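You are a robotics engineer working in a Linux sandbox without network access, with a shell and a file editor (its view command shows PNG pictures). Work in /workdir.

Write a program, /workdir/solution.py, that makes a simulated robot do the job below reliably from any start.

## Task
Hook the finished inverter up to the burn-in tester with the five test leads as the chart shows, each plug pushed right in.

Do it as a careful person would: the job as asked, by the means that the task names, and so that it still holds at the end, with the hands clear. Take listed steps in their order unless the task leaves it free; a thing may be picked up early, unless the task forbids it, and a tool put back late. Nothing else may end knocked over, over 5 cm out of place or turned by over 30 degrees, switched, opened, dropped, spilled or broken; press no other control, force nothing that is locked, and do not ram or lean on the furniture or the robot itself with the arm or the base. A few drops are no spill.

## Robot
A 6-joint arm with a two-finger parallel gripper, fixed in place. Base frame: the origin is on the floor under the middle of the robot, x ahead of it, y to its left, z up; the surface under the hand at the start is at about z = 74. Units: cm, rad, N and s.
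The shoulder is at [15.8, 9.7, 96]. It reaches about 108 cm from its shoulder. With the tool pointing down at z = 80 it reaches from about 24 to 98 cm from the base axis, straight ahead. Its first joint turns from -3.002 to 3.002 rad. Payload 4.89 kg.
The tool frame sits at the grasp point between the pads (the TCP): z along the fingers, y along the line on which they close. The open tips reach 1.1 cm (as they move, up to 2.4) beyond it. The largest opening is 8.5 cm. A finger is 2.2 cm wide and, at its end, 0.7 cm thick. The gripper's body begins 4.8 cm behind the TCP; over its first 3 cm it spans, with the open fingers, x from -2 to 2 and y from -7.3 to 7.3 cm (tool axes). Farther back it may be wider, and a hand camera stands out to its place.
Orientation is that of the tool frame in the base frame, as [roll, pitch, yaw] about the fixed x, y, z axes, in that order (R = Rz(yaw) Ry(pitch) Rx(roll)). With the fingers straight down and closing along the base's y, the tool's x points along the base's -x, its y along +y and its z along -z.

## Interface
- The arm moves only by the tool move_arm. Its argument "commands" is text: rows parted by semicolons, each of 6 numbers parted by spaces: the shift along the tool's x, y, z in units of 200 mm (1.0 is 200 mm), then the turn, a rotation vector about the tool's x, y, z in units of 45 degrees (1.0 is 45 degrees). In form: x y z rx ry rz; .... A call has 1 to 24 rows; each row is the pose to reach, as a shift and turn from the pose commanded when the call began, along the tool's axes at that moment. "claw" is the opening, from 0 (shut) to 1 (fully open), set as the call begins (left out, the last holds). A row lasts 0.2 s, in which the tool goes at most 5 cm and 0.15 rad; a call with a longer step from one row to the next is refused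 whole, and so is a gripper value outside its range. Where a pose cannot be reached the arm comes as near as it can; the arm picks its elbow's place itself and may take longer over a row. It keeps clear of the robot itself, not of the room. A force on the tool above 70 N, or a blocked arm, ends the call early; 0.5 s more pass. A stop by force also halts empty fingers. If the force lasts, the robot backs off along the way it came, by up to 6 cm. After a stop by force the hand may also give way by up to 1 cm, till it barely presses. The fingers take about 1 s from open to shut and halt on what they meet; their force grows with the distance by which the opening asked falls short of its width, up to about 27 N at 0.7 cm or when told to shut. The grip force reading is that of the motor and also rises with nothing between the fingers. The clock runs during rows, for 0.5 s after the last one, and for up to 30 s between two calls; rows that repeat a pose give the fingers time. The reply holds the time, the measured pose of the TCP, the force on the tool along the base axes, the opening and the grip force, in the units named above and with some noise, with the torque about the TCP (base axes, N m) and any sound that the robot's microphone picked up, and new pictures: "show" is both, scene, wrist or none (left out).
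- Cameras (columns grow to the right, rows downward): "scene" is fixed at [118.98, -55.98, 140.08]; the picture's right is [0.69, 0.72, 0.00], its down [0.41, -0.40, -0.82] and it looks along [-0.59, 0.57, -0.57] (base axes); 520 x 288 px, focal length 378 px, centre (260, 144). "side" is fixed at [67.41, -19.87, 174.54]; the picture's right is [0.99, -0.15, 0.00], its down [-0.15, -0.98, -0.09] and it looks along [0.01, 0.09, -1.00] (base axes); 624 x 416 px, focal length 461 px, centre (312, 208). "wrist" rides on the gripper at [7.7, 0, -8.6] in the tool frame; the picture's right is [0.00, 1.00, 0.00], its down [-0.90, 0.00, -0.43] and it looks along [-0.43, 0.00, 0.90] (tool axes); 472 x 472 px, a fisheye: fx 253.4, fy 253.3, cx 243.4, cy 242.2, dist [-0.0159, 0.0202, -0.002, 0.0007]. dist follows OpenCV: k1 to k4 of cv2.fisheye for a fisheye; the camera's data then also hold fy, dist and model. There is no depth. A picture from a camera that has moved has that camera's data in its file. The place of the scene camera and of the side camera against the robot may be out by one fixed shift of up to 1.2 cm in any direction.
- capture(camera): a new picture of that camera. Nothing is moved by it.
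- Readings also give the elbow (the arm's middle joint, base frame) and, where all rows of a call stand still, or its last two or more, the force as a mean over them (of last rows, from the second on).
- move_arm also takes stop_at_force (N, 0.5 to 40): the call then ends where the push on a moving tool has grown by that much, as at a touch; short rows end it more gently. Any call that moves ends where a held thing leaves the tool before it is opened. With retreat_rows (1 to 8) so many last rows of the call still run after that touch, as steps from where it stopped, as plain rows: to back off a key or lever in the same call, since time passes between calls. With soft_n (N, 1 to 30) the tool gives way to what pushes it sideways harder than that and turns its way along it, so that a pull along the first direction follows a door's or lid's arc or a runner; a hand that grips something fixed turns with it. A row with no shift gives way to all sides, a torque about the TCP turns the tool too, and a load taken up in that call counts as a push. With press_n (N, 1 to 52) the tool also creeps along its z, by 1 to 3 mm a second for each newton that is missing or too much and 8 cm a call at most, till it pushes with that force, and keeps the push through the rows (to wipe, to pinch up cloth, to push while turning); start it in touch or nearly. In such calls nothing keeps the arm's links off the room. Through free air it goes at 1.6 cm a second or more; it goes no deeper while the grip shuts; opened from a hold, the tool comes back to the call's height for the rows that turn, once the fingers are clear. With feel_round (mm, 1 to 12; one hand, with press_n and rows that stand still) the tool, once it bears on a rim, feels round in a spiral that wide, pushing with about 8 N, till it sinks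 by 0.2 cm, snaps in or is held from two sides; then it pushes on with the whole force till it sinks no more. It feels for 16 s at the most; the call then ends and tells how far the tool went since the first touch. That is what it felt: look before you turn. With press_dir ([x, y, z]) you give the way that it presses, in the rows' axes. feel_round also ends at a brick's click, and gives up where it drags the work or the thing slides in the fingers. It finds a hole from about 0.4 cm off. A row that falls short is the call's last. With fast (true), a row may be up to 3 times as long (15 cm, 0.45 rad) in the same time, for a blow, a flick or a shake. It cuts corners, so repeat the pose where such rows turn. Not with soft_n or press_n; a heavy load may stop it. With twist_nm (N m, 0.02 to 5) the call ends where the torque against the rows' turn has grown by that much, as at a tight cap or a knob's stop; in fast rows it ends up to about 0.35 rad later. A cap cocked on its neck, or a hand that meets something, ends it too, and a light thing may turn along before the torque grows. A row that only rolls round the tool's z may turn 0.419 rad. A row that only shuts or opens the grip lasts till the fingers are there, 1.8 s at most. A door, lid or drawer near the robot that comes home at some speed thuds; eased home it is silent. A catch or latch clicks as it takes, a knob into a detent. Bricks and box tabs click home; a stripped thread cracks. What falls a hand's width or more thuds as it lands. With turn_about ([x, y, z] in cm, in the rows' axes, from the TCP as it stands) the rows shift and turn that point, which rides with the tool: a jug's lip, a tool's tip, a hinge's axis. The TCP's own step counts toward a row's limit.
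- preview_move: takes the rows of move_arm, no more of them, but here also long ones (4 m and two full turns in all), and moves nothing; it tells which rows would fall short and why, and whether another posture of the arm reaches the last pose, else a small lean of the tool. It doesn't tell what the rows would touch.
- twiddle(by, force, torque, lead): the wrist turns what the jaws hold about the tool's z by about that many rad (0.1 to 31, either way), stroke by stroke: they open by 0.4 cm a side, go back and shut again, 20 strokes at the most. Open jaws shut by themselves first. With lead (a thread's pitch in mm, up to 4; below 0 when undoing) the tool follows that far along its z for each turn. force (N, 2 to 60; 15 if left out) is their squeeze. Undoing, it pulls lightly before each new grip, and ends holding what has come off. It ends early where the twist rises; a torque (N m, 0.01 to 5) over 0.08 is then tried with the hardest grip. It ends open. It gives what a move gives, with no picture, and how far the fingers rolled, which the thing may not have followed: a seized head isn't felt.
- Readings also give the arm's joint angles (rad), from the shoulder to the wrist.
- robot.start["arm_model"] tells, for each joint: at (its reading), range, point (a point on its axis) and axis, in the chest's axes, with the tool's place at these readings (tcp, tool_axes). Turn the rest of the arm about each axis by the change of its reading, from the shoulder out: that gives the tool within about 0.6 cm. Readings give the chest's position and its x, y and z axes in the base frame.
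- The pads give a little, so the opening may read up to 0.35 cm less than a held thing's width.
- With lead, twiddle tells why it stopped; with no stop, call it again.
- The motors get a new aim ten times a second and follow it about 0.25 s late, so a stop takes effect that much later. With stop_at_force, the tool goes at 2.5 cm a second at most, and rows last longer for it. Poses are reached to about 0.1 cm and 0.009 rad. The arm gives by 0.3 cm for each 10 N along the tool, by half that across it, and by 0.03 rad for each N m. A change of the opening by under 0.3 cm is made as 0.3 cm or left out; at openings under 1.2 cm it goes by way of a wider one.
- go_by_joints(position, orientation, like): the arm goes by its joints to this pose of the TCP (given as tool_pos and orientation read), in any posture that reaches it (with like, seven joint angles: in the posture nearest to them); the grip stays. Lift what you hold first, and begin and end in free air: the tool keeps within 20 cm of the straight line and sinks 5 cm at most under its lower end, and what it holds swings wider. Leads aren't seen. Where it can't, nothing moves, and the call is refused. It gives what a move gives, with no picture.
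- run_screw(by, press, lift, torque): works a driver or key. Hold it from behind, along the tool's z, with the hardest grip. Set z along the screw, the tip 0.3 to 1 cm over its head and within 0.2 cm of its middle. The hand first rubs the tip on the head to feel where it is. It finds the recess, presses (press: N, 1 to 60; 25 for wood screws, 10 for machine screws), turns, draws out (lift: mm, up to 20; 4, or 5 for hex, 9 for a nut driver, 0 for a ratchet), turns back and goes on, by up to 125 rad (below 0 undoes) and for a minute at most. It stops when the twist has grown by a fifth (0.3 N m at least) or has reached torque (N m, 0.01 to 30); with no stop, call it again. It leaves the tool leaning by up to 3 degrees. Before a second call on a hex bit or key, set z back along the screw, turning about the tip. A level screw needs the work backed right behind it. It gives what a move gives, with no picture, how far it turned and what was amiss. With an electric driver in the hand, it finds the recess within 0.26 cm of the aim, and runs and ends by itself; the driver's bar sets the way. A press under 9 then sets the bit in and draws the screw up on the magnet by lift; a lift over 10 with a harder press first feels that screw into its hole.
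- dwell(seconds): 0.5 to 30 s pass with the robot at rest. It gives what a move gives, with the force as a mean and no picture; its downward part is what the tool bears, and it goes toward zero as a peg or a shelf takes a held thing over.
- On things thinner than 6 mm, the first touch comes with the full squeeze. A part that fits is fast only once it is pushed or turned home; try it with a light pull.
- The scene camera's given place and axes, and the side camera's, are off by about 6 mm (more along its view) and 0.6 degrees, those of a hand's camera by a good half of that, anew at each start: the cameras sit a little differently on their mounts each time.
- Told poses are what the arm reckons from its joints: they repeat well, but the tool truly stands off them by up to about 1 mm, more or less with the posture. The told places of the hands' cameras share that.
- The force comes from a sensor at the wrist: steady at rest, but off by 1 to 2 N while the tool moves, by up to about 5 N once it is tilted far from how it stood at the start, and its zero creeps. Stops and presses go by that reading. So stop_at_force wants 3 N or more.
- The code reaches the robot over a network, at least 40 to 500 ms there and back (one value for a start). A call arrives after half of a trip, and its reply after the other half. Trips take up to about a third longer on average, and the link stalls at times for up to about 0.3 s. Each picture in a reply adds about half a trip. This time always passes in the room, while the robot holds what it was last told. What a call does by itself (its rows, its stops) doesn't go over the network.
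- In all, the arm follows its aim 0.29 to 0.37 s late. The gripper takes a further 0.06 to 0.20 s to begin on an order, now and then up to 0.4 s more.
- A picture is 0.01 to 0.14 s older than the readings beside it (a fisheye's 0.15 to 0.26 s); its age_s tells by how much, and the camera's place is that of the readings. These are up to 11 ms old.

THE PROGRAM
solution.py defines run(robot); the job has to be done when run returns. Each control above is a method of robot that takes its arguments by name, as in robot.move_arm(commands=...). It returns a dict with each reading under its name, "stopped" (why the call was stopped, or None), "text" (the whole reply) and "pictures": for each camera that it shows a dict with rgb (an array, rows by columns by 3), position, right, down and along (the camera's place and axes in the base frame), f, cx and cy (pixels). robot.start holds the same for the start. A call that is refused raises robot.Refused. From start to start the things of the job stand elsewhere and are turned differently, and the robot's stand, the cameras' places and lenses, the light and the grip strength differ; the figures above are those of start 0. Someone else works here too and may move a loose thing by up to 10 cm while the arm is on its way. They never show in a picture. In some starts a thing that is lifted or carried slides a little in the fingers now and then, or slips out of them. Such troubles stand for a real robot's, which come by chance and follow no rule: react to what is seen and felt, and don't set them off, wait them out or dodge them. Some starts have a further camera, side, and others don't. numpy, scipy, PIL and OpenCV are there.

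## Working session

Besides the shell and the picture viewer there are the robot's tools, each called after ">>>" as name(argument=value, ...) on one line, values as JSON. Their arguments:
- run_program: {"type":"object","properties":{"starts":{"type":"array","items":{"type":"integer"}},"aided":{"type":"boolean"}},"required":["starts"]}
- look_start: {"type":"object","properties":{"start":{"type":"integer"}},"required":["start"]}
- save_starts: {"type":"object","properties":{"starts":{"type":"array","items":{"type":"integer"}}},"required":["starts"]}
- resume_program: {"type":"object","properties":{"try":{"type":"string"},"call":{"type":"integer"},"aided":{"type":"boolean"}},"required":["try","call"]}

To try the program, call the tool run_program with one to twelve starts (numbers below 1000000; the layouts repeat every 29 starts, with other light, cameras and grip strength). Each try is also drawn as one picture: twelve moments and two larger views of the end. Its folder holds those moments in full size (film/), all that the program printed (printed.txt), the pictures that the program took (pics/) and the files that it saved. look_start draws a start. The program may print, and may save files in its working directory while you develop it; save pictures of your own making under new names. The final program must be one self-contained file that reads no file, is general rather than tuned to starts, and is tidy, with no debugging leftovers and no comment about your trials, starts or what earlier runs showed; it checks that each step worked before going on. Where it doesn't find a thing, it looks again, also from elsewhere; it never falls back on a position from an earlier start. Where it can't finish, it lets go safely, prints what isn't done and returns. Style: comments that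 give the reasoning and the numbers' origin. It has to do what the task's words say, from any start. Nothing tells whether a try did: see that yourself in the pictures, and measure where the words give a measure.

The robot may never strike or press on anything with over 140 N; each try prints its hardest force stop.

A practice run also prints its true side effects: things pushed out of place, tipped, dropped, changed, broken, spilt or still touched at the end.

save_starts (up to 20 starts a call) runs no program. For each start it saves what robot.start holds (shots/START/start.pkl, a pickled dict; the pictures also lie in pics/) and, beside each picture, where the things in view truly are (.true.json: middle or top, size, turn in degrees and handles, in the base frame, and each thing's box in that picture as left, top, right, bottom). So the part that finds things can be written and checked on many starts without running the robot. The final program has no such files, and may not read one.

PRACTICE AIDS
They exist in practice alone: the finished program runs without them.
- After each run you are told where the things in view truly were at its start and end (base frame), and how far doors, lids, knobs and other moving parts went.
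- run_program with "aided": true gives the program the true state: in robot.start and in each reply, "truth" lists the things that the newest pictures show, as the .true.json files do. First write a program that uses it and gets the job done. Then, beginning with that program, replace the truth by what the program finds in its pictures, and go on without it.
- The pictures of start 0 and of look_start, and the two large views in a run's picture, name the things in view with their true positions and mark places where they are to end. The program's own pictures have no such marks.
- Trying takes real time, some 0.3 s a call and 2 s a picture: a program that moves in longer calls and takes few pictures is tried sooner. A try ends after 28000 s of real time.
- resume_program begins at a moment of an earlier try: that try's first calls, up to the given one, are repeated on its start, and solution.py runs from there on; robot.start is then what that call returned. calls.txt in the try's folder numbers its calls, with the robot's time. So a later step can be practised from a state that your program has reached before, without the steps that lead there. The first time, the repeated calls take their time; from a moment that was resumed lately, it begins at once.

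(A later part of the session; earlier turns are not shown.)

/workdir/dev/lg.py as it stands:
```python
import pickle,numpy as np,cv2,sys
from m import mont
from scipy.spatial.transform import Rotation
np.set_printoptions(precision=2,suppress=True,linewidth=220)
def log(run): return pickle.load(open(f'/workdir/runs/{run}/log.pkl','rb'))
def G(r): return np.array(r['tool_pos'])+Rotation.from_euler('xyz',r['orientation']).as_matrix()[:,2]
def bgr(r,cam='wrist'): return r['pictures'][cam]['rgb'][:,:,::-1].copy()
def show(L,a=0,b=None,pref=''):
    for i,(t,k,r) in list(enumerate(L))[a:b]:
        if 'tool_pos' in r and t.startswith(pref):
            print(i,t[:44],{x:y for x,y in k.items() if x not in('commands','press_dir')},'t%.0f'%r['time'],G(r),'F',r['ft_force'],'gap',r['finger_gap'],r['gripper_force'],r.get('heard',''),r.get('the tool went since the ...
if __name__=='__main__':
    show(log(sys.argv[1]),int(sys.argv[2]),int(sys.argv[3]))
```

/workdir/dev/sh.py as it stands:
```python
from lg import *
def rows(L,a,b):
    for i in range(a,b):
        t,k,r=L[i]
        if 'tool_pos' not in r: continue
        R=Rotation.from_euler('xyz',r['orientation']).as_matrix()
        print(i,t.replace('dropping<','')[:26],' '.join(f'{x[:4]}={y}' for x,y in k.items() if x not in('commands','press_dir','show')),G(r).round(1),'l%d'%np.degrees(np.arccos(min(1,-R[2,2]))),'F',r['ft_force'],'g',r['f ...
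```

>>> run_program(starts=[401,407,425,431], aided=true)

```text
start 401: the program ran to its end; ended at 562 s after 242 calls; force stops 0; side effects: none; picture: runs/050_start401/film.png
truly, at the start (base frame, cm): red test lead middle [74.0, -4.7, 75.1]; red plug middle [53.5, -4.8, 76.9], turned 0.0 degrees; red plug middle [94.5, -4.8, 76.9], turned 180.0 degrees; black test lead middle [74.0, -1.9, 75.0]; black plug middle [50.9, -2.1, 76.9], turned 0.0 degrees; black plug middle [97.1, -2.1, 76.9], turned 180.0 degrees; brown test lead middle [74.0, 0.7, 75.1]; brown plug middle [53.5, 0.6, 76.9], turned 0.0 degrees; brown plug middle [94.5, 0.6, 76.9], turned 180.0 degrees; blue test lead middle [74.0, 3.5, 75.0]; blue plug middle [50.9, 3.3, 76.9], turned 0.0 degrees; blue plug middle [97.1, 3.3, 76.9], turned -180.0 degrees; green test lead middle [74.0, 6.1, 75.1]; green plug middle [53.5, 6.0, 76.9], turned 0.0 degrees; green plug middle [94.5, 6.0, 76.9], turned 180.0 degrees; finished inverter middle [60.5, 16.6, 76.6], turned 0.0 degrees
truly, at the end (base frame, cm): red test lead middle [68.3, 4.3, 76.4]; red plug middle [53.5, -4.8, 76.9], turned -4.0 degrees; red plug middle [79.5, 19.8, 79.9], turned -145.0 degrees; black test lead middle [68.5, 8.0, 77.7]; black plug middle [57.1, 13.6, 79.9], turned -90.0 degrees; black plug middle [84.8, 19.8, 79.9], turned -147.0 degrees; brown test lead middle [76.1, 5.8, 77.2]; brown plug middle [61.3, 13.6, 79.9], turned -69.0 degrees; brown plug middle [90.2, 13.6, 79.9], turned -103.0 degrees; blue test lead middle [73.4, 3.5, 76.2]; blue plug middle [65.5, 13.6, 79.9], turned -74.0 degrees; blue plug middle [84.8, 13.6, 79.9], turned -110.0 degrees; green test lead middle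 [73.2, 5.2, 76.5]; green plug middle [69.7, 13.6, 79.9], turned -72.0 degrees; green plug middle [79.5, 13.6, 79.9], turned -108.0 degrees; burn-in tester middle [87.5, 16.6, 76.6], turned 0.0 degrees
The green lead's plug for the inverter: FORCED DROP.
 found [48.5 -2.1 77. ] tilt 24 pin 84 sc 0.22 err [-0.03 -0.05 -0.14] z 76.2 tilt 30
 HOME 2
FORCED SLIDE 0.5 cm -5 deg
FORCED SLIDE 0.3 cm -3 deg
FORCED SLIDE 1.0 cm -7 deg
The red lead's plug for the tester: FORCED DROP.
 found [60.8  7.8 79.9] tilt 90 pin 18 sc 0.58 err [-0.05  0.01  0.  ] z 79.8 tilt 90
 HOME 2
ALL RECOVERED

start 407: the program ran to its end; ended at 1065 s after 457 calls; force stops 0; side effects: none; picture: runs/050_start407/film.png
truly, at the start (base frame, cm): red test lead middle [69.0, -19.7, 75.1]; red plug middle [48.5, -19.8, 76.9], turned 0.0 degrees; red plug middle [89.5, -19.8, 76.9], turned 180.0 degrees; black test lead middle [69.0, -16.9, 75.0]; black plug middle [45.9, -17.1, 76.9], turned 0.0 degrees; black plug middle [92.1, -17.1, 76.9], turned 180.0 degrees; brown test lead middle [69.0, -14.3, 75.1]; brown plug middle [48.5, -14.4, 76.9], turned 0.0 degrees; brown plug middle [89.5, -14.4, 76.9], turned 180.0 degrees; blue test lead middle [69.0, -11.5, 75.0]; blue plug middle [45.9, -11.7, 76.9], turned 0.0 degrees; blue plug middle [92.1, -11.7, 76.9], turned -180.0 degrees; green test lead middle [69.0, -8.9, 75.1]; green plug middle [48.5, -9.0, 76.9], turned 0.0 degrees; green plug middle [89.5, -9.0, 76.9], turned 180.0 degrees; finished inverter middle [55.5, 1.6, 76.6], turned 0.0 degrees
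truly, at the end (base frame, cm): red test lead middle [69.0, -19.7, 75.1]; red plug middle [48.5, -19.8, 76.9], turned 0.0 degrees; red plug middle [89.5, -19.8, 76.9], turned 180.0 degrees; black test lead middle [61.2, -8.5, 78.1]; black plug middle [52.1, -1.4, 79.9], turned -72.0 degrees; black plug middle [57.5, 1.5, 79.8], turned -56.0 degrees; brown test lead middle [70.0, -8.5, 77.5]; brown plug middle [56.3, -1.4, 79.9], turned -40.0 degrees; brown plug middle [85.2, -1.4, 79.9], turned -160.0 degrees; blue test lead middle [69.1, -11.9, 76.5]; blue plug middle [60.5, -1.4, 79.9], turned -74.0 degrees; blue plug middle [79.8, -1.4, 79.9], turned -107.0 degrees; green test lead middle [71.2, -9.6, 76.6]; green plug middle [64.7, -1.4, 79.9], turned -71.0 degrees; green plug middle [74.5, -1.4, 79.9], turned -131.0 degrees; finished inverter middle [55.5, 1.6, 76.6], turned 0.0 degrees
FORCED SLIDE 0.2 cm -14 deg
The green lead's plug for the tester: the pin did not find the hole.
 found [79.1  8.7 79.9] tilt 90 pin 0 sc 0.58 err [ 0.07 -0.02  0.04] z 79.8 tilt 90
 HOME 2
FORCED SLIDE 1.1 cm -14 deg
The brown lead's plug for the inverter: the arm was stopped on its way: stopped in row 3: the held thing left the tool; the commanded pose is now the measured one.
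 found [50.1 -1.2 77.5] tilt 7 pin -123 sc 0.22 err [ 0.01 -0.06  0.11] z 76.5 tilt 8
The brown lead's plug for the inverter: the fingers could not get hold of it.
 found [50.2 -1.1 77.6] tilt 9 pin -92 sc 0.21 err [ 0.13 -0.05  0.21] z 76.5 tilt 8
The brown lead's plug for the inverter: the fingers could not get hold of it.
The brown lead's plug for the tester: FORCED DROP.
 found [88.4 -2.  77. ] tilt 90 pin -72 sc 0.32 err [-0.02 -0.05  0.15] z 76.8 tilt 90
The brown lead's plug for the tester: it is held awkwardly and is first laid on its box.
 found [82.8  8.6 79.9] tilt 90 pin -6 sc 0.54 err [0.07 0.01 0.04] z 79.8 tilt 90
 HOME 3
 found [53.8 -2.1 74.6] tilt 90 pin -116 sc 0.35 err [ 0.11  0.09 -0.02] z 74.6 tilt 90
The brown lead's plug for the inverter: it is held awkwardly and is first laid on its box.
 found [59.1  8.7 80. ] tilt 90 pin -171 sc 0.55 err [0.14 0.   0.15] z 79.8 tilt 90
 HOME 5
The black lead's plug for the tester: FORCED DROP.
 found [61.3  7.2 79.9] tilt 90 pin 22 sc 0.59 err [-0.01  0.05  0.05] z 79.8 tilt 90
The black lead's plug for the tester: it is held awkwardly and is first laid on its box.
 found [56.7  5.9 79.8] tilt 90 pin 35 sc 0.64 err [-0.04 -0.05  0.01] z 79.8 tilt 90
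The black lead's plug for the tester: it is held awkwardly and is first laid on its box.
GAVE UP

start 425: the program ran to its end; ended at 722 s after 323 calls; force stops 1, the hardest at 70 N; side effects: none; picture: runs/050_start425/film.png
truly, at the start (base frame, cm): red test lead middle [74.0, -9.7, 75.1]; red plug middle [53.5, -9.8, 76.9], turned 0.0 degrees; red plug middle [94.5, -9.8, 76.9], turned 180.0 degrees; black test lead middle [74.0, -6.9, 75.0]; black plug middle [50.9, -7.1, 76.9], turned 0.0 degrees; black plug middle [97.1, -7.1, 76.9], turned 180.0 degrees; brown test lead middle [74.0, -4.3, 75.1]; brown plug middle [53.5, -4.4, 76.9], turned 0.0 degrees; brown plug middle [94.5, -4.4, 76.9], turned 180.0 degrees; blue test lead middle [74.0, -1.5, 75.0]; blue plug middle [50.9, -1.7, 76.9], turned 0.0 degrees; blue plug middle [97.1, -1.7, 76.9], turned -180.0 degrees; green test lead middle [74.0, 1.1, 75.1]; green plug middle [53.5, 1.0, 76.9], turned 0.0 degrees; green plug middle [94.5, 1.0, 76.9], turned 180.0 degrees
truly, at the end (base frame, cm): red test lead middle [68.5, 0.4, 76.2]; red plug middle [53.5, -9.8, 76.9], turned 7.0 degrees; red plug middle [79.5, 14.8, 79.9], turned -161.0 degrees; black test lead middle [69.7, 3.3, 77.6]; black plug middle [57.1, 8.6, 79.9], turned -57.0 degrees; black plug middle [84.8, 14.8, 80.0], turned -167.0 degrees; brown test lead middle [73.6, 1.9, 77.6]; brown plug middle [61.3, 8.6, 79.9], turned -72.0 degrees; brown plug middle [90.2, 8.6, 79.9], turned -161.0 degrees; blue test lead middle [70.5, 0.0, 76.8]; blue plug middle [65.5, 8.6, 79.9], turned -75.0 degrees; blue plug middle [84.8, 8.6, 79.9], turned -108.0 degrees; green test lead middle [73.7, -0.4, 76.4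]; green plug middle [69.7, 8.6, 79.9], turned -79.0 degrees; green plug middle [79.5, 8.6, 79.9], turned -104.0 degrees; burn-in tester middle [87.5, 11.6, 76.6], turned 0.0 degrees
FORCED SLIDE 0.2 cm -11 deg
FORCED SLIDE 1.0 cm -4 deg
FORCED SLIDE 1.0 cm -14 deg
The brown lead's plug for the tester: it gave way in the fingers.
 found [84.3  7.2 79.7] tilt 90 pin -58 sc 0.59 err [-0.19  0.05  0.39] z 79.8 tilt 90
 HOME 2
The black lead's plug for the tester: FORCED DROP.
 found [91.9 -7.8 76.7] tilt 90 pin -85 sc 0.75 err [-0.25 -0.01  0.43] z 76.8 tilt 90
 HOME 2
The red lead's plug for the tester: FORCED DROP.
 found [88.2 -5.5 76.7] tilt 90 pin -74 sc 0.47 err [-0.2   0.02  0.45] z 76.8 tilt 90
 HOME 2
ALL RECOVERED

start 431: the program ran to its end; ended at 669 s after 341 calls; force stops 0; side effects: none; picture: runs/050_start431/film.png
truly, at the start (base frame, cm): red test lead middle [79.0, -9.7, 75.1]; red plug middle [58.5, -9.8, 76.9], turned 0.0 degrees; red plug middle [99.5, -9.8, 76.9], turned 180.0 degrees; black test lead middle [79.0, -6.9, 75.0]; black plug middle [55.9, -7.1, 76.9], turned 0.0 degrees; black plug middle [102.1, -7.1, 76.9], turned 180.0 degrees; brown test lead middle [79.0, -4.3, 75.1]; brown plug middle [58.5, -4.4, 76.9], turned 0.0 degrees; brown plug middle [99.5, -4.4, 76.9], turned 180.0 degrees; blue test lead middle [79.0, -1.5, 75.0]; blue plug middle [55.9, -1.7, 76.9], turned 0.0 degrees; blue plug middle [102.1, -1.7, 76.9], turned -180.0 degrees; green test lead middle [79.0, 1.1, 75.1]; green plug middle [58.5, 1.0, 76.9], turned 0.0 degrees; green plug middle [99.5, 1.0, 76.9], turned 180.0 degrees; finished inverter middle [65.5, 11.6, 76.6], turned 0.0 degrees
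truly, at the end (base frame, cm): red test lead middle [72.6, 3.7, 78.6]; red plug middle [57.9, 8.6, 80.0], turned -51.0 degrees; red plug middle [84.5, 14.8, 79.9], turned -144.0 degrees; black test lead middle [76.0, 2.4, 77.7]; black plug middle [62.1, 8.6, 79.9], turned -70.0 degrees; black plug middle [89.8, 14.8, 79.9], turned -143.0 degrees; brown test lead middle [80.5, 1.4, 77.3]; brown plug middle [66.3, 8.6, 79.9], turned -14.0 degrees; brown plug middle [95.2, 8.6, 79.9], turned -128.0 degrees; blue test lead middle [76.0, 0.9, 78.3]; blue plug middle [70.5, 8.6, 79.9], turned -74.0 degrees; blue plug middle [89.8, 8.6, 79.9], turned 165.0 degrees; green test lead middle [79.2, -0.1, 76.4]; green plug middle [74.7, 8.6, 79.9], turned -78.0 degrees; green plug middle [84.5, 8.6, 79.9], turned -105.0 degrees; finished inverter middle [65.5, 11.6, 76.6], turned 0.0 degrees
FORCED SLIDE 0.8 cm -9 deg
The blue lead's plug for the tester: FORCED DROP.
 found [83.6  2.6 79.9] tilt 90 pin -18 sc 0.53 err [-0.1   0.12  0.17] z 79.8 tilt 90
 HOME 2
The brown lead's plug for the inverter: FORCED DROP.
 found [48.6 -2.1 77. ] tilt 19 pin 54 sc 0.17 err [-0.17 -0.18  0.02] z 76.2 tilt 32
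The brown lead's plug for the inverter: it is held awkwardly and is first laid on its box.
 found [60.5 10.8 80.3] tilt 75 pin -139 sc 0.50 err [-0.07  0.09  0.17] z 80.0 tilt 75
The brown lead's plug for the inverter: it is held awkwardly and is first laid on its box.
 found [57.8  8.2 80.3] tilt 75 pin -138 sc 0.50 err [-0.03  0.12  0.15] z 80.0 tilt 75
 HOME 4
FORCED SLIDE 1.2 cm 4 deg
FORCED SLIDE 1.0 cm -5 deg
ALL RECOVERED
```

```bash
cd /workdir/dev; cp main_v8.py ../solution.py; python t23.py $(ls ../runs | tail -1 | cut -c1-3) | cut -c1-330
```

```text
401 21 greI l0 t0:
401 22 greI l0 t?:
401 23 greI l0 t?:
401 44 greI l2 t6: .1/.88 F14>-.1 T.2/1.53 P20>1.2 P30>.8* P14>.8
401 63 greT l19 t0: -.1/-.83 F14>-1.6 P22>-2.0* P14>-2.0
401 79 bluI l0 t5: -.1/.64 -.0/.64 -.3/.63 .2/.61 -.5/.60 .4/-.03 P14>-.0 R-.1/-.18 P14>-1.2* P14>-1.2
401 107 bluT l20 t0: .1/-.44 F14>-1.2 P22>-1.6* P14>-1.7
401 123 broI l0 t3: .0/.29 -.0/.30 -.2/.27 .2/-.32 P14>-.5 R.0/-.53 P14>-1.0 P22>-1.5* P14>-1.5
401 148 broT l20 t1: -.1/-.56 F14>-1.4 P22>-1.8* P14>-1.8
401 164 blaT l20 t7: .0/.75 -.0/.74 -.2/.74 .2/.73 -.4/.74 .5/.18 P14>.2 R.0/.10 P14>-.4 P22>-.6 P30>-1.1* P14>-1.1
401 194 blaI l0 t0: .2/-.71 F14>-1.9* P14>-1.9
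401 233 redT l64 t1: .0/.25 F14>-.5 T-1.1/1.24 P20>.7* P14>.8
407 21 greI l0 t0: .0/-.55 F14>-1.3 P22>-1.8* P14>-1.8
407 37 greT l19 t14: .0/-.10 F14>-.1 -.0/-.11 -.3/-.12 .1/-.14 -.5/-.13 .4/-.14 -.8/-.17 .6/-.16 -.9/-.15 .7/-.17 -1.1/-.17 .9/-.27 -1.3/-.17 1.1/-.39 -1.5/-.20 1.3/-.24 -1.7/-.19 1.5/-.23
407 97 greT l63 t1: -.1/.22 F14>-.7 T-1.1/.92 P14>.8
407 114 bluI l0 t1: .0/-.60 F14>-1.4 P22>-1.8* P14>-1.8
407 130 bluT l20 t14: -.0/.99 .0/.97 -.3/.98 .2/.97 -.4/.94 .3/.96 -.7/.96 .6/.93 -.9/.97 .8/.98 -1.0/.93 1.0/.49 P14>.5 R.1/.42 P14>-.2 P22>-.7* P14>-.7
407 271 broT l20 t0:
407 272 broT l20 t?:
407 273 broT l20 t?:
407 320 broT l64 t3: .0/.29 F14>-.5 T-1.2/1.35 P20>1.0 P30>.8* P14>.8
407 372 broI l63 t1: -.0/.47 F14>-.2 T-1.1/1.30 P20>1.2 P30>.8* P14>.8
407 451 blaI l0 t1: .0/-.16 F14>-1.3 P22>-1.8* P14>-1.8
425 21 greI l0 t5: -.0/.44 F14>-.3 R-.1/-.26 P14>-.8 P22>-.9 P30>-1.3* P14>-1.3
425 42 greT l20 t11: -.1/.69 F14>.6 -.2/.61 -.4/.59 .0/.60 -.6/.58 .2/.59 -.8/.57 .4/.57 -1.0/.56 .7/.58 -1.2/.56 .8/.52 -1.4/.55 1.0/.07 P14>.1 R-.2/.24 P14>-.6 P22>-1.1* P14>-1.1
425 89 bluI l0 t7: .0/1.50 .0/1.49 -.2/1.47 .2/1.46 -.4/1.45 .5/1.44 -.6/1.43 .6/1.43 -.7/1.41 .8/.89 P14>.9 R.1/.84 P14>.3 P22>.1 P30>-.4* P14>-.4
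425 127 bluT l19 t0: -.0/.02 F14>-.8 P22>-1.2* P14>-1.2
425 142 broI l0 t0: .0/.06 F14>-.8 P22>-1.1* P14>-1.1
425 158 broT l19 t15: .1/1.47 .1/1.44 -.1/1.42 .2/1.40 -.3/1.38 .5/1.32 -.5/1.31 .6/1.25 -.7/1.19 1.0/1.16 -1.0/1.15 1.1/1.09 -1.1/1.06 1.3/1.02 -1.3/.93 1.5/.90 -1.5/.81 1.7/.73 .1/.71 F14>-2.1
425 220 broT l64 t3: -.0/1.08 F14>-.4 T-.9/1.40 P20>.8* P14>.8
425 262 blaT l63 t1: -.0/.91 F14>-.9* P14>-.9
425 276 blaI l0 t3: .0/-.34 F14>-1.0 P22>-1.5* P14>-1.5
425 312 redT l64 t1: -.1/1.04 F14>.3 T-.7/2.06 P20>2.0 P30>2.0 P40>.8* P14>.8
431 21 greI l0 t2: .0/-.51 F14>-1.2 P22>-1.7* P14>-1.7
431 37 greT l19 t9: .0/.63 -.0/.61 -.2/.61 .3/.61 -.4/.60 .4/.59 -.6/.58 .6/.05 P14>.0 R.1/-.21 P14>-.5 P22>-.7 P30>-.7 P40>-1.3* P14>-1.3
431 72 bluI l0 t1: -.0/-.34 F14>-1.1 P22>-1.6* P14>-1.6
431 87 bluT l20 t0:
431 88 bluT l20 t?:
431 89 bluT l20 t?:
431 109 bluT l63 t1: -.0/1.01 F14>.1 T-1.0/1.74 P20>1.2 P30>.8* P14>.8
431 131 broI l0 t0:
431 132 broI l0 t?:
431 133 broI l0 t?:
431 193 broT l20 t1: -.2/-.48 F14>-1.3 P22>-1.8* P14>-1.8
431 217 broI l48 t0: -.0/.59 F14>-1.0* P14>-1.2
431 231 blaT l19 t1: -.0/.13 F14>-1.1 P22>-1.3 P30>-1.7* P14>-1.7
431 248 blaI l0 t4: .0/1.15 .1/1.11 -.2/1.09 .2/1.08 -.3/1.05 .4/1.07 -.5/.48 P14>.4 R.1/.33 P14>.0 R-.5/.31 P14>.1 R.6/.47 P14>.5 R-1.0/.40 P14>.4 R1.2/.42 P14>.4 R.1/.34 P14>.1 P22>-.4 P30>-1.0* P14>-1.0
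431 300 redT l19 t0: .0/-.58 F14>-1.3 P22>-1.6 P30>-1.9* P14>-1.9
431 317 redI l0 t6: .0/1.05 -.0/1.03 -.3/1.03 .2/1.01 -.5/.99 .4/.94 -.6/.96 .5/.43 P14>.4 R.0/.27 P14>-.2 P22>-.7* P14>-.7
```

```bash
cd /workdir/dev; python - <<'EOF'
from sh import *
import glob,os
L=log('050_start407')
for i,(t,k,r) in enumerate(L):
    if t.startswith('black T') and any(w in t for w in('pick_up','lay_aside','let_go')): rows(L,i,i+1)
print()
for i,(t,k,r) in enumerate(L[:262]):
    if t.startswith('brown I') and any(w in t for w in('pick_up',)) and ('touch' in t or 'shut' in t): rows(L,i,i+1)
L=log('050_start425'); print()
for i,(t,k,r) in enumerate(L):
    if 'force on the tool' in str(r.get('stopped')): rows(L,i-2,i+1)
for p in sorted(glob.glob('/workdir/runs/0[45]*/log.pkl')):
    run=os.path.basename(os.path.dirname(p)); L=log(run)
    v=[(r['ft_force'][2],L[i+1][2]['ft_force'][2]) for i,(t,k,r) in enumerate(L[:-1]) if 'shut_on' in t and 'pick_up' in t]
    if v: print(run,v)
    for i,(t,k,r) in enumerate(L):
        if k.get('stop_at_force')==10 and r['stopped']: print('  ',i,t[:30],r['stopped'][:80])
EOF
```

```text
393 black T rise_to<lay_aside<  [ 91.2 -15.8  87.5] l20 F [-0.4, 0.3, -1.2] g 1.28 35.8  
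394 black T lay_aside<connect_ stop=10 [59.7  2.9 87.3] l25 F [0.5, 0.5, -0.1] g 1.23 35.3  
395 black T touch<let_go<conne stop=4 [59.7  2.9 84.1] l25 F [-0.9, 0.4, -0.3] g 1.23 35.6  2: the force on the tool 
396 black T let_go<connect_lea claw=0.35 [59.7  2.9 84.1] l25 F [-0.7, 0.4, -0.3] g 2.93 0.0  
397 black T let_go<connect_lea  [59.7  2.9 87.5] l25 F [-0.2, -0.1, -1.1] g 2.93 0.0  
411 black T pick_up<connect<co claw=0.35 [63.9  3.2 87.5] l0 F [-0.9, 0.6, -0.6] g 2.93 0.0  
412 black T touch<lower_to<pic stop=4 [63.8  3.2 80.5] l0 F [-0.1, 0.6, 1.1] g 2.93 0.1  2: the force on the tool 
413 black T lower_to<pick_up<c  [63.8  3.2 80.6] l0 F [-0.5, 0.7, 0.4] g 2.93 0.1  
414 black T shut_on<shutting<p claw=0 [63.8  3.2 80.6] l0 F [-0.5, 0.7, 0.6] g 0.4 30.9  
415 black T pick_up<connect<co stop=10 [63.8  3.2 87.5] l0 F [-1.0, 0.3, -0.7] g 0.4 30.9  
416 black T rise_to<lay_aside<  [63.8  3.2 87.5] l0 F [-1.0, 0.4, -0.3] g 0.4 31.2  
417 black T lay_aside<connect_ stop=10 [61.   2.4 87.6] l0 F [-0.7, 0.5, -0.1] g 0.4 31.4  
418 black T touch<let_go<conne stop=4 [61.1  2.4 80.6] l0 F [0.6, 0.9, 2.8] g 0.4 31.7  3: the force on the tool 
419 black T let_go<connect_lea claw=0.35 [61.   2.4 80.6] l0 F [-0.3, 0.6, 0.5] g 2.99 0.1  
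420 black T let_go<connect_lea  [60.8  2.4 87.5] l0 F [0.0, 0.5, -0.1] g 2.99 0.0  
433 black T pick_up<connect<co claw=0.35 [58.8  2.5 87.5] l0 F [-0.2, 0.1, -0.2] g 2.99 0.1  
434 black T touch<lower_to<pic stop=4 [58.9  2.4 80.6] l0 F [-1.2, 1.2, 2.1] g 2.99 0.1  2: the force on the tool 
435 black T lower_to<pick_up<c  [58.8  2.4 80.6] l0 F [-0.8, 0.4, 0.4] g 2.99 0.1  
436 black T shut_on<shutting<p claw=0 [58.9  2.4 80.7] l0 F [-0.9, -0.1, 0.4] g 0.4 31.2  
437 black T pick_up<connect<co stop=10 [58.8  2.5 87.5] l0 F [-0.7, 0.9, -0.2] g 0.35 30.9  
438 black T rise_to<lay_aside<  [58.8  2.5 87.5] l0 F [-0.9, 0.8, 0.0] g 0.35 31.3  
439 black T lay_aside<connect_ stop=10 [60.9  2.3 87.5] l0 F [-0.7, 0.7, 0.1] g 0.4 31.3  
440 black T touch<let_go<conne stop=4 [60.9  2.4 80.6] l0 F [0.3, 0.5, 0.6] g 0.35 31.5  3: the force on the tool 
441 black T let_go<connect_lea claw=0.35 [60.9  2.4 80.6] l0 F [-0.1, 0.1, 0.4] g 2.99 0.0  
442 black T let_go<connect_lea  [60.9  2.4 87.5] l0 F [-0.4, 0.8, 0.0] g 2.99 0.1  

187 brown I touch<lower_to<pic stop=4 [53.5 -8.  79.8] l25 F [0.5, -2.5, -0.9] g 2.97 0.0  3: the force on the tool 
191 brown I touch<lower_to<pic stop=4 [52.3 -7.6 80.2] l26 F [-1.0, -0.4, 1.5] g 2.99 0.2  3: the force on the tool 
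196 brown I touch<lower_to<pic stop=4 [50.1 -6.7 80.1] l19 F [0.1, -0.6, 1.0] g 2.99 0.3  3: the force on the tool 
201 brown I touch<lower_to<pic stop=4 [50.  -6.8 80.2] l26 F [-0.4, -1.3, 1.1] g 2.99 0.1  2: the force on the tool 
205 brown I touch<lower_to<pic stop=4 [50.  -6.9 80.2] l26 F [-0.1, -1.1, 0.8] g 2.99 0.1  2: the force on the tool 
209 brown I touch<lower_to<pic stop=4 [49.8 -6.8 80.3] l13 F [0.3, -0.4, 0.9] g 2.99 0.0  3: the force on the tool 
213 brown I touch<lower_to<pic stop=4 [50.1 -6.3 80.6] l0 F [0.0, 0.6, 1.9] g 2.99 0.2  3: the force on the tool 
232 brown I touch<lower_to<pic stop=4 [50.1 -6.8 80. ] l25 F [-0.2, -1.9, 0.7] g 2.99 0.1  2: the force on the tool 
236 brown I touch<lower_to<pic stop=4 [52.5 -7.5 80.3] l25 F [-0.2, -0.3, 1.4] g 2.99 0.1  3: the force on the tool 
241 brown I touch<lower_to<pic stop=4 [50.2 -6.7 80.2] l20 F [0.3, -1.0, 1.9] g 2.99 0.0  2: the force on the tool 
245 brown I touch<lower_to<pic stop=4 [53.5 -7.7 80.2] l19 F [-0.1, -0.6, 1.3] g 2.97 0.0  3: the force on the tool 
249 brown I touch<lower_to<pic stop=4 [50.2 -6.7 80.1] l19 F [-0.2, -0.4, 1.1] g 2.99 0.0  3: the force on the tool 
253 brown I touch<lower_to<pic stop=4 [50.1 -6.6 77.6] l0 F [-0.1, 0.5, 1.5] g 2.99 0.1  3: the force on the tool 
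257 brown I touch<lower_to<pic stop=4 [49.6 -6.2 80.9] l20 F [-0.4, 0.4, 1.9] g 2.99 0.1  3: the force on the tool 

20 green I draw_out<draw_out<  [58.5  1.1 88. ] l0 F [-0.3, 0.2, 0.2] g 1.25 43.2  
21 green I look<hover<push_in  [69.6  8.5 87.9] l0 F [0.0, -0.4, -0.4] g 1.25 42.8  
22 green I touch<find_hole<pu stop=4 [69.6  8.5 83.4] l0 F [0.4, 0.5, 0.2] g 1.25 43.0  2: the force on the tool 
24 green I sinks_at<<genexpr>  [69.7  8.4 85.2] l1 F [-0.3, -0.1, -1.0] g 1.25 42.4  
25 green I sinks_at<<genexpr>  [69.7  8.6 84.7] l5 F [0.0, 0.9, 0.3] g 1.25 43.0  
26 green I touch<sinks_at<<ge stop=4 [69.7  8.7 82.7] l5 F [1.1, 1.2, -6.8] g 1.25 42.7  1: the force on the tool 
41 green T draw_out<draw_out<  [89.3  1.2 88. ] l32 F [0.3, 0.4, -0.3] g 1.25 42.6  
42 green T look<hover<push_in  [79.4  8.7 88.1] l20 F [-0.6, -0.9, -0.3] g 1.25 42.6  
43 green T touch<find_hole<pu stop=4 [79.5  8.6 83.7] l20 F [-0.9, -0.9, 0.1] g 1.25 42.5  2: the force on the tool 
44 green T press_down<feel_ro pres=14 feel=4 [79.5  8.6 83.6] l20 F [-1.5, 0.7, 7.8] g 1.25 42.8  
45 green T tap<tap_along<find  [79.4  8.4 84.3] l20 F [-0.4, 0.5, -0.2] g 1.25 43.1  
46 green T touch<tap<tap_alon stop=4 [79.5  8.5 83.6] l20 F [-0.7, -0.2, 0.3] g 1.25 43.5  1: the force on the tool 
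46 green T touch<tap<tap_alon stop=4 [79.5  8.5 83.6] l20 F [-0.7, -0.2, 0.3] g 1.25 43.5  1: the force on the tool 
47 green T tap<tap_along<find  [79.4  8.2 84.6] l20 F [-0.8, -0.6, -0.9] g 1.25 42.5  
48 green T touch<tap<tap_alon stop=4 [79.4  8.3 83.6] l20 F [-1.2, 0.0, 0.4] g 1.25 42.6  1: the force on the tool 
48 green T touch<tap<tap_alon stop=4 [79.4  8.3 83.6] l20 F [-1.2, 0.0, 0.4] g 1.25 42.6  1: the force on the tool 
49 green T tap<tap_along<find  [79.6  8.7 84.6] l20 F [-0.4, 0.0, -0.9] g 1.25 42.9  
50 green T touch<tap<tap_alon stop=4 [79.6  8.6 83.6] l20 F [-0.1, -0.2, 0.7] g 1.25 42.6  1: the force on the tool 
50 green T touch<tap<tap_alon stop=4 [79.6  8.6 83.6] l20 F [-0.1, -0.2, 0.7] g 1.25 42.6  1: the force on the tool 
51 green T tap<tap_along<find  [79.4  8.  84.6] l20 F [-0.4, 0.3, -0.1] g 1.25 43.1  
52 green T touch<tap<tap_alon stop=4 [79.3  8.1 83.6] l20 F [0.1, -0.7, 0.8] g 1.25 43.2  1: the force on the tool 
52 green T touch<tap<tap_alon stop=4 [79.3  8.1 83.6] l20 F [0.1, -0.7, 0.8] g 1.25 43.2  1: the force on the tool 
53 green T tap<tap_along<find  [79.6  8.8 84.6] l20 F [-0.4, -0.7, -1.3] g 1.25 42.8  
54 green T touch<tap<tap_alon stop=4 [79.6  8.8 83.6] l20 F [-0.4, -0.7, 0.8] g 1.25 42.6  1: the force on the tool 
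54 green T touch<tap<tap_alon stop=4 [79.6  8.8 83.6] l20 F [-0.4, -0.7, 0.8] g 1.25 42.6  1: the force on the tool 
55 green T tap<tap_along<find  [79.4  7.9 84.6] l20 F [-0.4, -0.4, 0.3] g 1.25 42.6  
56 green T touch<tap<tap_alon stop=4 [79.3  7.9 83.6] l20 F [-0.5, 0.0, 0.3] g 1.25 42.7  1: the force on the tool 
56 green T touch<tap<tap_alon stop=4 [79.3  7.9 83.6] l20 F [-0.5, 0.0, 0.3] g 1.25 42.7  1: the force on the tool 
57 green T tap<tap_along<find  [79.7  9.  84.6] l20 F [-0.5, -1.0, -0.6] g 1.25 42.9  
58 green T touch<tap<tap_alon stop=4 [79.7  9.  83.6] l20 F [-0.5, -0.5, 0.3] g 1.25 43.1  1: the force on the tool 
58 green T touch<tap<tap_alon stop=4 [79.7  9.  83.6] l20 F [-0.5, -0.5, 0.3] g 1.25 43.1  1: the force on the tool 
59 green T tap<tap_along<find  [79.2  7.7 84.6] l20 F [-0.2, 0.0, -0.1] g 1.25 42.7  
60 green T touch<tap<tap_alon stop=4 [79.2  7.7 83.6] l20 F [-0.9, 0.2, 1.2] g 1.25 42.7  1: the force on the tool 
60 green T touch<tap<tap_alon stop=4 [79.2  7.7 83.6] l20 F [-0.9, 0.2, 1.2] g 1.25 42.7  1: the force on the tool 
61 green T tap<tap_along<find  [79.7  9.3 84.6] l20 F [-0.2, -0.1, -0.5] g 1.25 43.1  
62 green T touch<tap<tap_alon stop=4 [79.8  9.3 83.6] l20 F [-1.8, 0.0, 0.0] g 1.25 43.2  1: the force on the tool 
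62 green T touch<tap<tap_alon stop=4 [79.8  9.3 83.6] l20 F [-1.8, 0.0, 0.0] g 1.25 43.2  1: the force on the tool 
63 green T tap<tap_along<find  [79.1  7.5 84.6] l20 F [-0.2, 0.3, -0.2] g 1.25 42.8  
64 green T touch<tap<tap_alon stop=4 [79.2  7.5 83.6] l20 F [-0.7, 0.4, -0.5] g 1.25 42.8  1: the force on the tool 
64 green T touch<tap<tap_alon stop=4 [79.2  7.5 83.6] l20 F [-0.7, 0.4, -0.5] g 1.25 42.8  1: the force on the tool 
65 green T tap<tap_along<find  [79.8  9.4 84.6] l20 F [-0.4, -0.5, -0.5] g 1.25 42.5  
66 green T touch<tap<tap_alon stop=4 [79.8  9.4 83.5] l20 F [0.2, -0.5, 1.0] g 1.25 42.7  1: the force on the tool 
66 green T touch<tap<tap_alon stop=4 [79.8  9.4 83.5] l20 F [0.2, -0.5, 1.0] g 1.25 42.7  1: the force on the tool 
67 green T tap<tap_along<find  [79.1  7.3 84.5] l20 F [-0.4, -0.6, -0.6] g 1.25 42.8  
68 green T touch<tap<tap_alon stop=4 [79.2  7.3 83.6] l20 F [-1.3, 0.1, 0.2] g 1.25 42.5  1: the force on the tool 
68 green T touch<tap<tap_alon stop=4 [79.2  7.3 83.6] l20 F [-1.3, 0.1, 0.2] g 1.25 42.5  1: the force on the tool 
69 green T tap<tap_along<find  [79.8  9.6 84.5] l20 F [-0.3, -0.5, -0.5] g 1.25 42.4  
70 green T touch<tap<tap_alon stop=4 [79.9  9.6 83.1] l20 F [0.3, -1.3, -3.3] g 1.25 42.7  1: the force on the tool 
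72 green T sinks_at<<genexpr>  [79.9  9.5 84.9] l20 F [-0.4, -0.5, -1.1] g 1.25 42.8  
73 green T sinks_at<<genexpr>  [79.5  8.5 85.3] l37 F [-1.1, -0.6, -1.0] g 1.25 42.9  
74 green T touch<sinks_at<<ge stop=4 [79.5  8.5 83.2] l37 F [-1.3, -0.9, -0.1] g 1.25 42.5  1: the force on the tool 
88 blue I draw_out<draw_out<c  [55.9  1.2 88.1] l4 F [-0.2, 0.1, -0.2] g 1.29 43.2  
89 blue I look<hover<push_in<  [65.5  8.6 88.1] l0 F [-1.0, -1.1, -0.1] g 1.25 42.5  
90 blue I touch<find_hole<pus stop=4 [65.5  8.6 84.5] l0 F [-0.3, -0.3, 0.9] g 1.25 43.1  2: the force on the tool 
90 blue I touch<find_hole<pus stop=4 [65.5  8.6 84.5] l0 F [-0.3, -0.3, 0.9] g 1.25 43.1  2: the force on the tool 
91 blue I tap<tap_along<find_  [65.6  8.6 85.6] l0 F [-0.4, -0.1, -0.7] g 1.25 42.6  
92 blue I touch<tap<tap_along stop=4 [65.6  8.6 84.5] l0 F [-0.4, 0.9, 1.4] g 1.25 43.1  1: the force on the tool 
92 blue I touch<tap<tap_along stop=4 [65.6  8.6 84.5] l0 F [-0.4, 0.9, 1.4] g 1.25 43.1  1: the force on the tool 
93 blue I tap<tap_along<find_  [65.5  8.8 85.5] l0 F [-0.1, 0.3, -0.2] g 1.25 42.6  
94 blue I touch<tap<tap_along stop=4 [65.5  8.8 84.5] l0 F [-0.2, 0.5, 0.1] g 1.25 43.1  1: the force on the tool 
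94 blue I touch<tap<tap_along stop=4 [65.5  8.8 84.5] l0 F [-0.2, 0.5, 0.1] g 1.25 43.1  1: the force on the tool 
95 blue I tap<tap_along<find_  [65.6  8.5 85.5] l0 F [0.3, 0.4, -0.2] g 1.25 42.5  
96 blue I touch<tap<tap_along stop=4 [65.5  8.4 84.5] l0 F [-0.7, 0.7, 1.0] g 1.25 42.8  1: the force on the tool 
96 blue I touch<tap<tap_along stop=4 [65.5  8.4 84.5] l0 F [-0.7, 0.7, 1.0] g 1.25 42.8  1: the force on the tool 
97 blue I tap<tap_along<find_  [65.5  9.1 85.5] l0 F [0.0, 0.7, -0.8] g 1.25 42.4  
98 blue I touch<tap<tap_along stop=4 [65.5  9.  84.5] l0 F [-0.2, 0.2, 0.7] g 1.25 42.4  1: the force on the tool 
98 blue I touch<tap<tap_along stop=4 [65.5  9.  84.5] l0 F [-0.2, 0.2, 0.7] g 1.25 42.4  1: the force on the tool 
99 blue I tap<tap_along<find_  [65.7  8.2 85.5] l0 F [-0.6, 0.6, 0.3] g 1.25 43.2  
100 blue I touch<tap<tap_along stop=4 [65.7  8.2 84.4] l0 F [-0.4, 0.0, 0.4] g 1.25 42.7  1: the force on the tool 
100 blue I touch<tap<tap_along stop=4 [65.7  8.2 84.4] l0 F [-0.4, 0.0, 0.4] g 1.25 42.7  1: the force on the tool 
101 blue I tap<tap_along<find_  [65.4  9.2 85.5] l0 F [0.1, 0.9, -0.6] g 1.25 42.8  
102 blue I touch<tap<tap_along stop=4 [65.4  9.2 84.4] l0 F [-1.0, 0.5, 0.8] g 1.25 42.6  1: the force on the tool 
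102 blue I touch<tap<tap_along stop=4 [65.4  9.2 84.4] l0 F [-1.0, 0.5, 0.8] g 1.25 42.6  1: the force on the tool 
103 blue I tap<tap_along<find_  [65.7  8.1 85.5] l0 F [-0.7, 0.3, -0.5] g 1.25 42.9  
104 blue I touch<tap<tap_along stop=4 [65.7  8.1 84.4] l0 F [-1.0, 0.2, 1.1] g 1.25 43.1  1: the force on the tool 
104 blue I touch<tap<tap_along stop=4 [65.7  8.1 84.4] l0 F [-1.0, 0.2, 1.1] g 1.25 43.1  1: the force on the tool 
105 blue I tap<tap_along<find_  [65.3  9.3 85.4] l0 F [-0.5, -0.2, -0.4] g 1.25 42.6  
106 blue I touch<tap<tap_along stop=4 [65.3  9.3 84.4] l0 F [-0.8, 0.5, 1.0] g 1.25 42.6  1: the force on the tool 
106 blue I touch<tap<tap_along stop=4 [65.3  9.3 84.4] l0 F [-0.8, 0.5, 1.0] g 1.25 42.6  1: the force on the tool 
107 blue I tap<tap_along<find_  [65.8  7.9 85.5] l0 F [-0.4, 0.3, -1.1] g 1.25 43.2  
108 blue I touch<tap<tap_along stop=4 [65.8  7.9 83.9] l0 F [0.0, -0.2, 0.8] g 1.25 42.5  1: the force on the tool 
110 blue I sinks_at<<genexpr><  [65.8  7.9 85.7] l0 F [-0.2, 0.8, -0.5] g 1.25 43.1  
111 blue I sinks_at<<genexpr><  [65.6  8.5 86. ] l9 F [-0.6, 0.7, 0.7] g 1.25 42.6  
112 blue I touch<sinks_at<<gen stop=4 [65.6  8.6 83.8] l9 F [-0.1, 0.1, -2.7] g 1.25 42.9  1: the force on the tool 
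126 blue T draw_out<draw_out<c  [92.   1.1 88. ] l19 F [0.4, 0.7, 0.2] g 1.25 42.5  
127 blue T look<hover<push_in<  [84.7  8.4 88.1] l19 F [-0.6, -1.0, -0.9] g 1.25 42.7  
128 blue T touch<find_hole<pus stop=4 [84.7  8.4 83. ] l19 F [-0.4, -0.6, 0.8] g 1.25 42.9  2: the force on the tool 
141 brown I draw_out<draw_out<  [58.5  1.1 88. ] l0 F [0.1, -0.4, -0.8] g 1.25 42.3  
142 brown I look<hover<push_in  [61.4  8.6 88.2] l0 F [-0.2, -0.9, -0.3] g 1.25 42.4  
143 brown I touch<find_hole<pu stop=4 [61.3  8.5 83.1] l0 F [-0.1, -0.4, 0.6] g 1.25 43.0  2: the force on the tool 
157 brown T draw_out<draw_out<  [89.1  1.1 88. ] l34 F [-0.1, 0.8, -1.2] g 1.29 42.4  
158 brown T look<hover<push_in  [90.   8.3 88.1] l19 F [-0.5, -1.2, -0.1] g 1.29 42.7  
159 brown T touch<find_hole<pu stop=4 [90.1  8.4 84.5] l19 F [-0.3, -0.2, 0.1] g 1.29 43.1  2: the force on the tool 
159 brown T touch<find_hole<pu stop=4 [90.1  8.4 84.5] l19 F [-0.3, -0.2, 0.1] g 1.29 43.1  2: the force on the tool 
160 brown T tap<tap_along<find  [90.2  8.3 85.5] l19 F [-1.2, -0.7, -1.3] g 1.29 42.4  
161 brown T touch<tap<tap_alon stop=4 [90.2  8.3 84.4] l19 F [-1.1, -0.8, 0.1] g 1.29 42.5  1: the force on the tool 
161 brown T touch<tap<tap_alon stop=4 [90.2  8.3 84.4] l19 F [-1.1, -0.8, 0.1] g 1.29 42.5  1: the force on the tool 
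162 brown T tap<tap_along<find  [90.   8.2 85.5] l19 F [-0.8, -0.9, -1.1] g 1.29 42.6  
163 brown T touch<tap<tap_alon stop=4 [90.   8.2 84.4] l19 F [0.2, -0.8, 0.3] g 1.29 43.1  1: the force on the tool 
163 brown T touch<tap<tap_alon stop=4 [90.   8.2 84.4] l19 F [0.2, -0.8, 0.3] g 1.29 43.1  1: the force on the tool 
164 brown T tap<tap_along<find  [90.1  8.5 85.4] l19 F [-1.3, -0.9, -1.2] g 1.29 42.9  
165 brown T touch<tap<tap_alon stop=4 [90.1  8.5 84.4] l19 F [-1.0, -0.4, -0.4] g 1.29 42.2  1: the force on the tool 
165 brown T touch<tap<tap_alon stop=4 [90.1  8.5 84.4] l19 F [-1.0, -0.4, -0.4] g 1.29 42.2  1: the force on the tool 
166 brown T tap<tap_along<find  [90.1  7.9 85.4] l19 F [-0.9, -0.9, -0.8] g 1.29 42.9  
167 brown T touch<tap<tap_alon stop=4 [90.1  7.9 84.4] l19 F [-1.5, -1.0, 0.2] g 1.29 43.2  1: the force on the tool 
167 brown T touch<tap<tap_alon stop=4 [90.1  7.9 84.4] l19 F [-1.5, -1.0, 0.2] g 1.29 43.2  1: the force on the tool 
168 brown T tap<tap_along<find  [90.3  8.8 85.4] l19 F [-1.0, -0.9, -0.6] g 1.29 42.7  
169 brown T touch<tap<tap_alon stop=4 [90.2  8.8 84.3] l19 F [-0.9, -1.9, -0.5] g 1.29 42.7  1: the force on the tool 
169 brown T touch<tap<tap_alon stop=4 [90.2  8.8 84.3] l19 F [-0.9, -1.9, -0.5] g 1.29 42.7  1: the force on the tool 
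170 brown T tap<tap_along<find  [90.   7.8 85.4] l19 F [-0.6, -0.3, -0.4] g 1.29 42.8  
171 brown T touch<tap<tap_alon stop=4 [90.   7.8 84.3] l19 F [-0.9, -0.4, -0.2] g 1.29 42.6  1: the force on the tool 
171 brown T touch<tap<tap_alon stop=4 [90.   7.8 84.3] l19 F [-0.9, -0.4, -0.2] g 1.29 42.6  1: the force on the tool 
172 brown T tap<tap_along<find  [90.3  8.9 85.3] l19 F [-1.1, -1.5, -1.0] g 1.29 43.0  
173 brown T touch<tap<tap_alon stop=4 [90.3  8.9 84.2] l19 F [-0.8, -0.1, -0.3] g 1.29 42.8  1: the force on the tool 
173 brown T touch<tap<tap_alon stop=4 [90.3  8.9 84.2] l19 F [-0.8, -0.1, -0.3] g 1.29 42.8  1: the force on the tool 
174 brown T tap<tap_along<find  [89.9  7.5 85.3] l19 F [-0.3, -0.9, -0.2] g 1.29 42.7  
175 brown T touch<tap<tap_alon stop=4 [89.9  7.6 84.2] l19 F [-0.8, -0.6, -0.1] g 1.29 42.6  1: the force on the tool 
175 brown T touch<tap<tap_alon stop=4 [89.9  7.6 84.2] l19 F [-0.8, -0.6, -0.1] g 1.29 42.6  1: the force on the tool 
176 brown T tap<tap_along<find  [90.4  9.2 85.2] l19 F [-0.4, 0.0, -0.3] g 1.29 42.5  
177 brown T touch<tap<tap_alon stop=4 [90.4  9.2 84.2] l19 F [-1.2, -0.8, -0.3] g 1.29 43.2  1: the force on the tool 
177 brown T touch<tap<tap_alon stop=4 [90.4  9.2 84.2] l19 F [-1.2, -0.8, -0.3] g 1.29 43.2  1: the force on the tool 
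178 brown T tap<tap_along<find  [89.8  7.3 85.2] l19 F [-0.4, -1.2, -0.7] g 1.29 42.8  
179 brown T touch<tap<tap_alon stop=4 [89.8  7.3 84.1] l19 F [-0.3, -0.8, 0.2] g 1.25 42.9  1: the force on the tool 
179 brown T touch<tap<tap_alon stop=4 [89.8  7.3 84.1] l19 F [-0.3, -0.8, 0.2] g 1.25 42.9  1: the force on the tool 
180 brown T tap<tap_along<find  [90.5  9.3 85.2] l19 F [-1.2, -1.2, -1.0] g 1.25 42.1  
181 brown T touch<tap<tap_alon stop=4 [90.4  9.3 84.1] l19 F [0.1, -0.5, -1.0] g 1.25 43.2  1: the force on the tool 
181 brown T touch<tap<tap_alon stop=4 [90.4  9.3 84.1] l19 F [0.1, -0.5, -1.0] g 1.25 43.2  1: the force on the tool 
182 brown T tap<tap_along<find  [89.7  7.2 85.1] l19 F [-0.4, -0.9, -0.7] g 1.25 43.3  
183 brown T touch<tap<tap_alon stop=4 [89.7  7.2 84.1] l19 F [-1.0, -0.5, 0.8] g 1.25 42.7  1: the force on the tool 
183 brown T touch<tap<tap_alon stop=4 [89.7  7.2 84.1] l19 F [-1.0, -0.5, 0.8] g 1.25 42.7  1: the force on the tool 
184 brown T tap<tap_along<find  [90.6  9.4 85.1] l19 F [-0.5, -1.0, -0.7] g 1.25 42.7  
185 brown T touch<tap<tap_alon stop=4 [90.5  9.5 84. ] l19 F [-0.9, -0.3, -0.1] g 1.25 42.5  1: the force on the tool 
185 brown T touch<tap<tap_alon stop=4 [90.5  9.5 84. ] l19 F [-0.9, -0.3, -0.1] g 1.25 42.5  1: the force on the tool 
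186 brown T tap<tap_along<find  [89.6  7.  85. ] l19 F [-0.7, -1.1, -1.1] g 1.25 42.5  
187 brown T touch<tap<tap_alon stop=4 [89.7  7.  83.9] l19 F [-0.5, -0.7, -0.5] g 1.25 42.7  1: the force on the tool 
187 brown T touch<tap<tap_alon stop=4 [89.7  7.  83.9] l19 F [-0.5, -0.7, -0.5] g 1.25 42.7  1: the force on the tool 
188 brown T tap<tap_along<find  [90.6  9.6 85. ] l19 F [-0.6, -0.4, -1.5] g 1.25 43.4  
189 brown T touch<tap<tap_alon stop=4 [90.6  9.6 83.9] l19 F [-0.7, -0.7, 0.1] g 1.25 43.2  1: the force on the tool 
189 brown T touch<tap<tap_alon stop=4 [90.6  9.6 83.9] l19 F [-0.7, -0.7, 0.1] g 1.25 43.2  1: the force on the tool 
190 brown T tap<tap_along<find  [89.5  6.8 84.9] l19 F [0.2, -1.0, -1.5] g 1.25 42.9  
191 brown T touch<tap<tap_alon stop=4 [89.5  6.8 83.8] l19 F [-0.2, 0.2, -0.9] g 1.25 42.3  1: the force on the tool 
191 brown T touch<tap<tap_alon stop=4 [89.5  6.8 83.8] l19 F [-0.2, 0.2, -0.9] g 1.25 42.3  1: the force on the tool 
192 brown T tap<tap_along<find  [90.7  9.9 84.9] l19 F [-1.1, -0.9, -0.3] g 1.25 42.4  
193 brown T touch<tap<tap_alon stop=4 [90.7  9.9 83.7] l19 F [-1.2, -0.9, 0.2] g 1.25 42.9  1: the force on the tool 
193 brown T touch<tap<tap_alon stop=4 [90.7  9.9 83.7] l19 F [-1.2, -0.9, 0.2] g 1.25 42.9  1: the force on the tool 
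194 brown T tap<feel_round<fin  [90.2  8.3 85.5] l19 F [-0.9, -0.7, -2.0] g 1.25 43.2  
195 brown T touch<tap<feel_rou stop=4 [90.2  8.3 83.7] l19 F [-0.7, -1.2, 0.2] g 1.25 43.0  1: the force on the tool 
194 brown T tap<feel_round<fin  [90.2  8.3 85.5] l19 F [-0.9, -0.7, -2.0] g 1.25 43.2  
195 brown T touch<tap<feel_rou stop=4 [90.2  8.3 83.7] l19 F [-0.7, -1.2, 0.2] g 1.25 43.0  1: the force on the tool 
196 brown T press_down<feel_ro pres=14 feel=4 [90.2  8.9 80.9] l16 F [-0.3, -0.4, 2.0] g 1.25 42.7  10: the force on the tool
197 brown T rise_to<lay_aside<  [90.2  8.9 88.1] l17 F [-0.9, -0.6, -1.1] g 1.25 43.3  
198 brown T lay_aside<connect_ stop=10 [88.9 12.8 88. ] l25 F [-0.5, -0.9, -0.6] g 1.25 42.5  
199 brown T touch<let_go<conne stop=4 [88.9 12.8 81. ] l24 F [0.1, 0.4, 1.1] g 1.25 43.0  3: the force on the tool 
219 brown T pick_up<connect<co stop=10 [88.4 13.2 88. ] l25 F [0.1, 0.2, -0.7] g 1.29 42.7  
220 brown T look<hover<push_in stop=10 [90.   7.7 89. ] l64 F [-1.7, -0.9, -1.6] g 1.29 42.2  
221 brown T touch<find_hole<pu stop=4 [90.   7.7 84.1] l64 F [-2.1, -1.5, -1.1] g 1.25 42.7  2: the force on the tool 
227 brown T press_on_top<conne  [82.   7.7 88.1] l0 F [-0.2, -0.2, -0.1] g 0.0 31.6  
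228 brown T press_on_top<conne claw=0 [89.9  8.6 88.1] l0 F [-0.8, 0.1, 0.0] g 0.0 31.5  
229 brown T touch<press_on_top stop=4 [89.9  8.6 84.4] l0 F [0.6, 0.1, 0.0] g 0.0 31.2  1: the force on the tool 
261 black T pick_up<connect<co stop=10 [96.6 -1.6 88. ] l26 F [-0.9, 0.2, -0.5] g 1.29 42.7  
262 black T look<hover<push_in stop=10 [84.8 13.9 88.8] l63 F [-2.1, -2.0, -2.0] g 1.29 42.7  
263 black T touch<find_hole<pu stop=4 [84.8 13.9 83.9] l63 F [-1.8, -2.0, -0.7] g 1.29 43.4  2: the force on the tool 
275 black I draw_out<draw_out<  [55.9  1.1 87.9] l0 F [-0.4, -0.3, 0.0] g 1.29 43.2  
276 black I look<hover<push_in  [57.1  8.5 87.8] l0 F [0.0, -0.7, -0.2] g 1.29 42.7  
277 black I touch<find_hole<pu stop=4 [57.2  8.4 82.7] l0 F [-0.8, -0.8, -0.4] g 1.29 42.5  2: the force on the tool 
311 red T pick_up<connect<conn stop=10 [92.6  0.7 88. ] l25 F [-0.3, 1.5, -1.7] g 1.25 42.9  
312 red T look<hover<push_in<c stop=10 [79.7 14.  89. ] l64 F [-2.5, -2.1, -1.7] g 1.25 42.4  
313 red T touch<find_hole<push stop=4 [79.7 14.1 84. ] l64 F [-2.8, -2.9, -0.5] g 1.25 42.8  2: the force on the tool 
316 red T rise_to<push_in<conn  [79.9 14.3 88. ] l64 F [-2.6, -1.4, -1.4] g 3.04 0.0  
317 red T press_on_top<connect claw=0 [79.4 14.7 88. ] l0 F [-0.5, -0.5, -1.1] g 0.0 32.2  
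318 red T touch<press_on_top<c stop=4 [79.5 14.7 85.1] l0 F [-0.7, 0.1, 0.0] g 0.0 31.7  1: the force on the tool 
042_start405 [(1.0, 0.0)]
042_start406 [(0.2, -0.3), (0.1, 0.0), (2.0, -0.4), (11.2, 0.5)]
043_start401 [(-0.1, -0.3), (0.7, 0.0), (0.2, -0.7), (0.3, -0.8)]
043_start407 [(1.9, 0.3), (0.6, -5.6), (0.8, -0.4), (-0.2, -0.4)]
050_start401 [(0.5, -0.4), (0.7, -0.2)]
050_start407 [(-0.6, -0.8), (0.4, -0.6), (0.2, -0.9), (0.8, 0.3), (1.2, 0.3), (0.6, -0.7), (0.4, -0.2)]
050_start425 [(-0.1, -0.7), (0.2, -0.5), (1.2, -1.7)]
050_start431 [(0.6, -0.7), (1.9, -0.9), (1.1, -0.7), (1.0, 0.2)]
```

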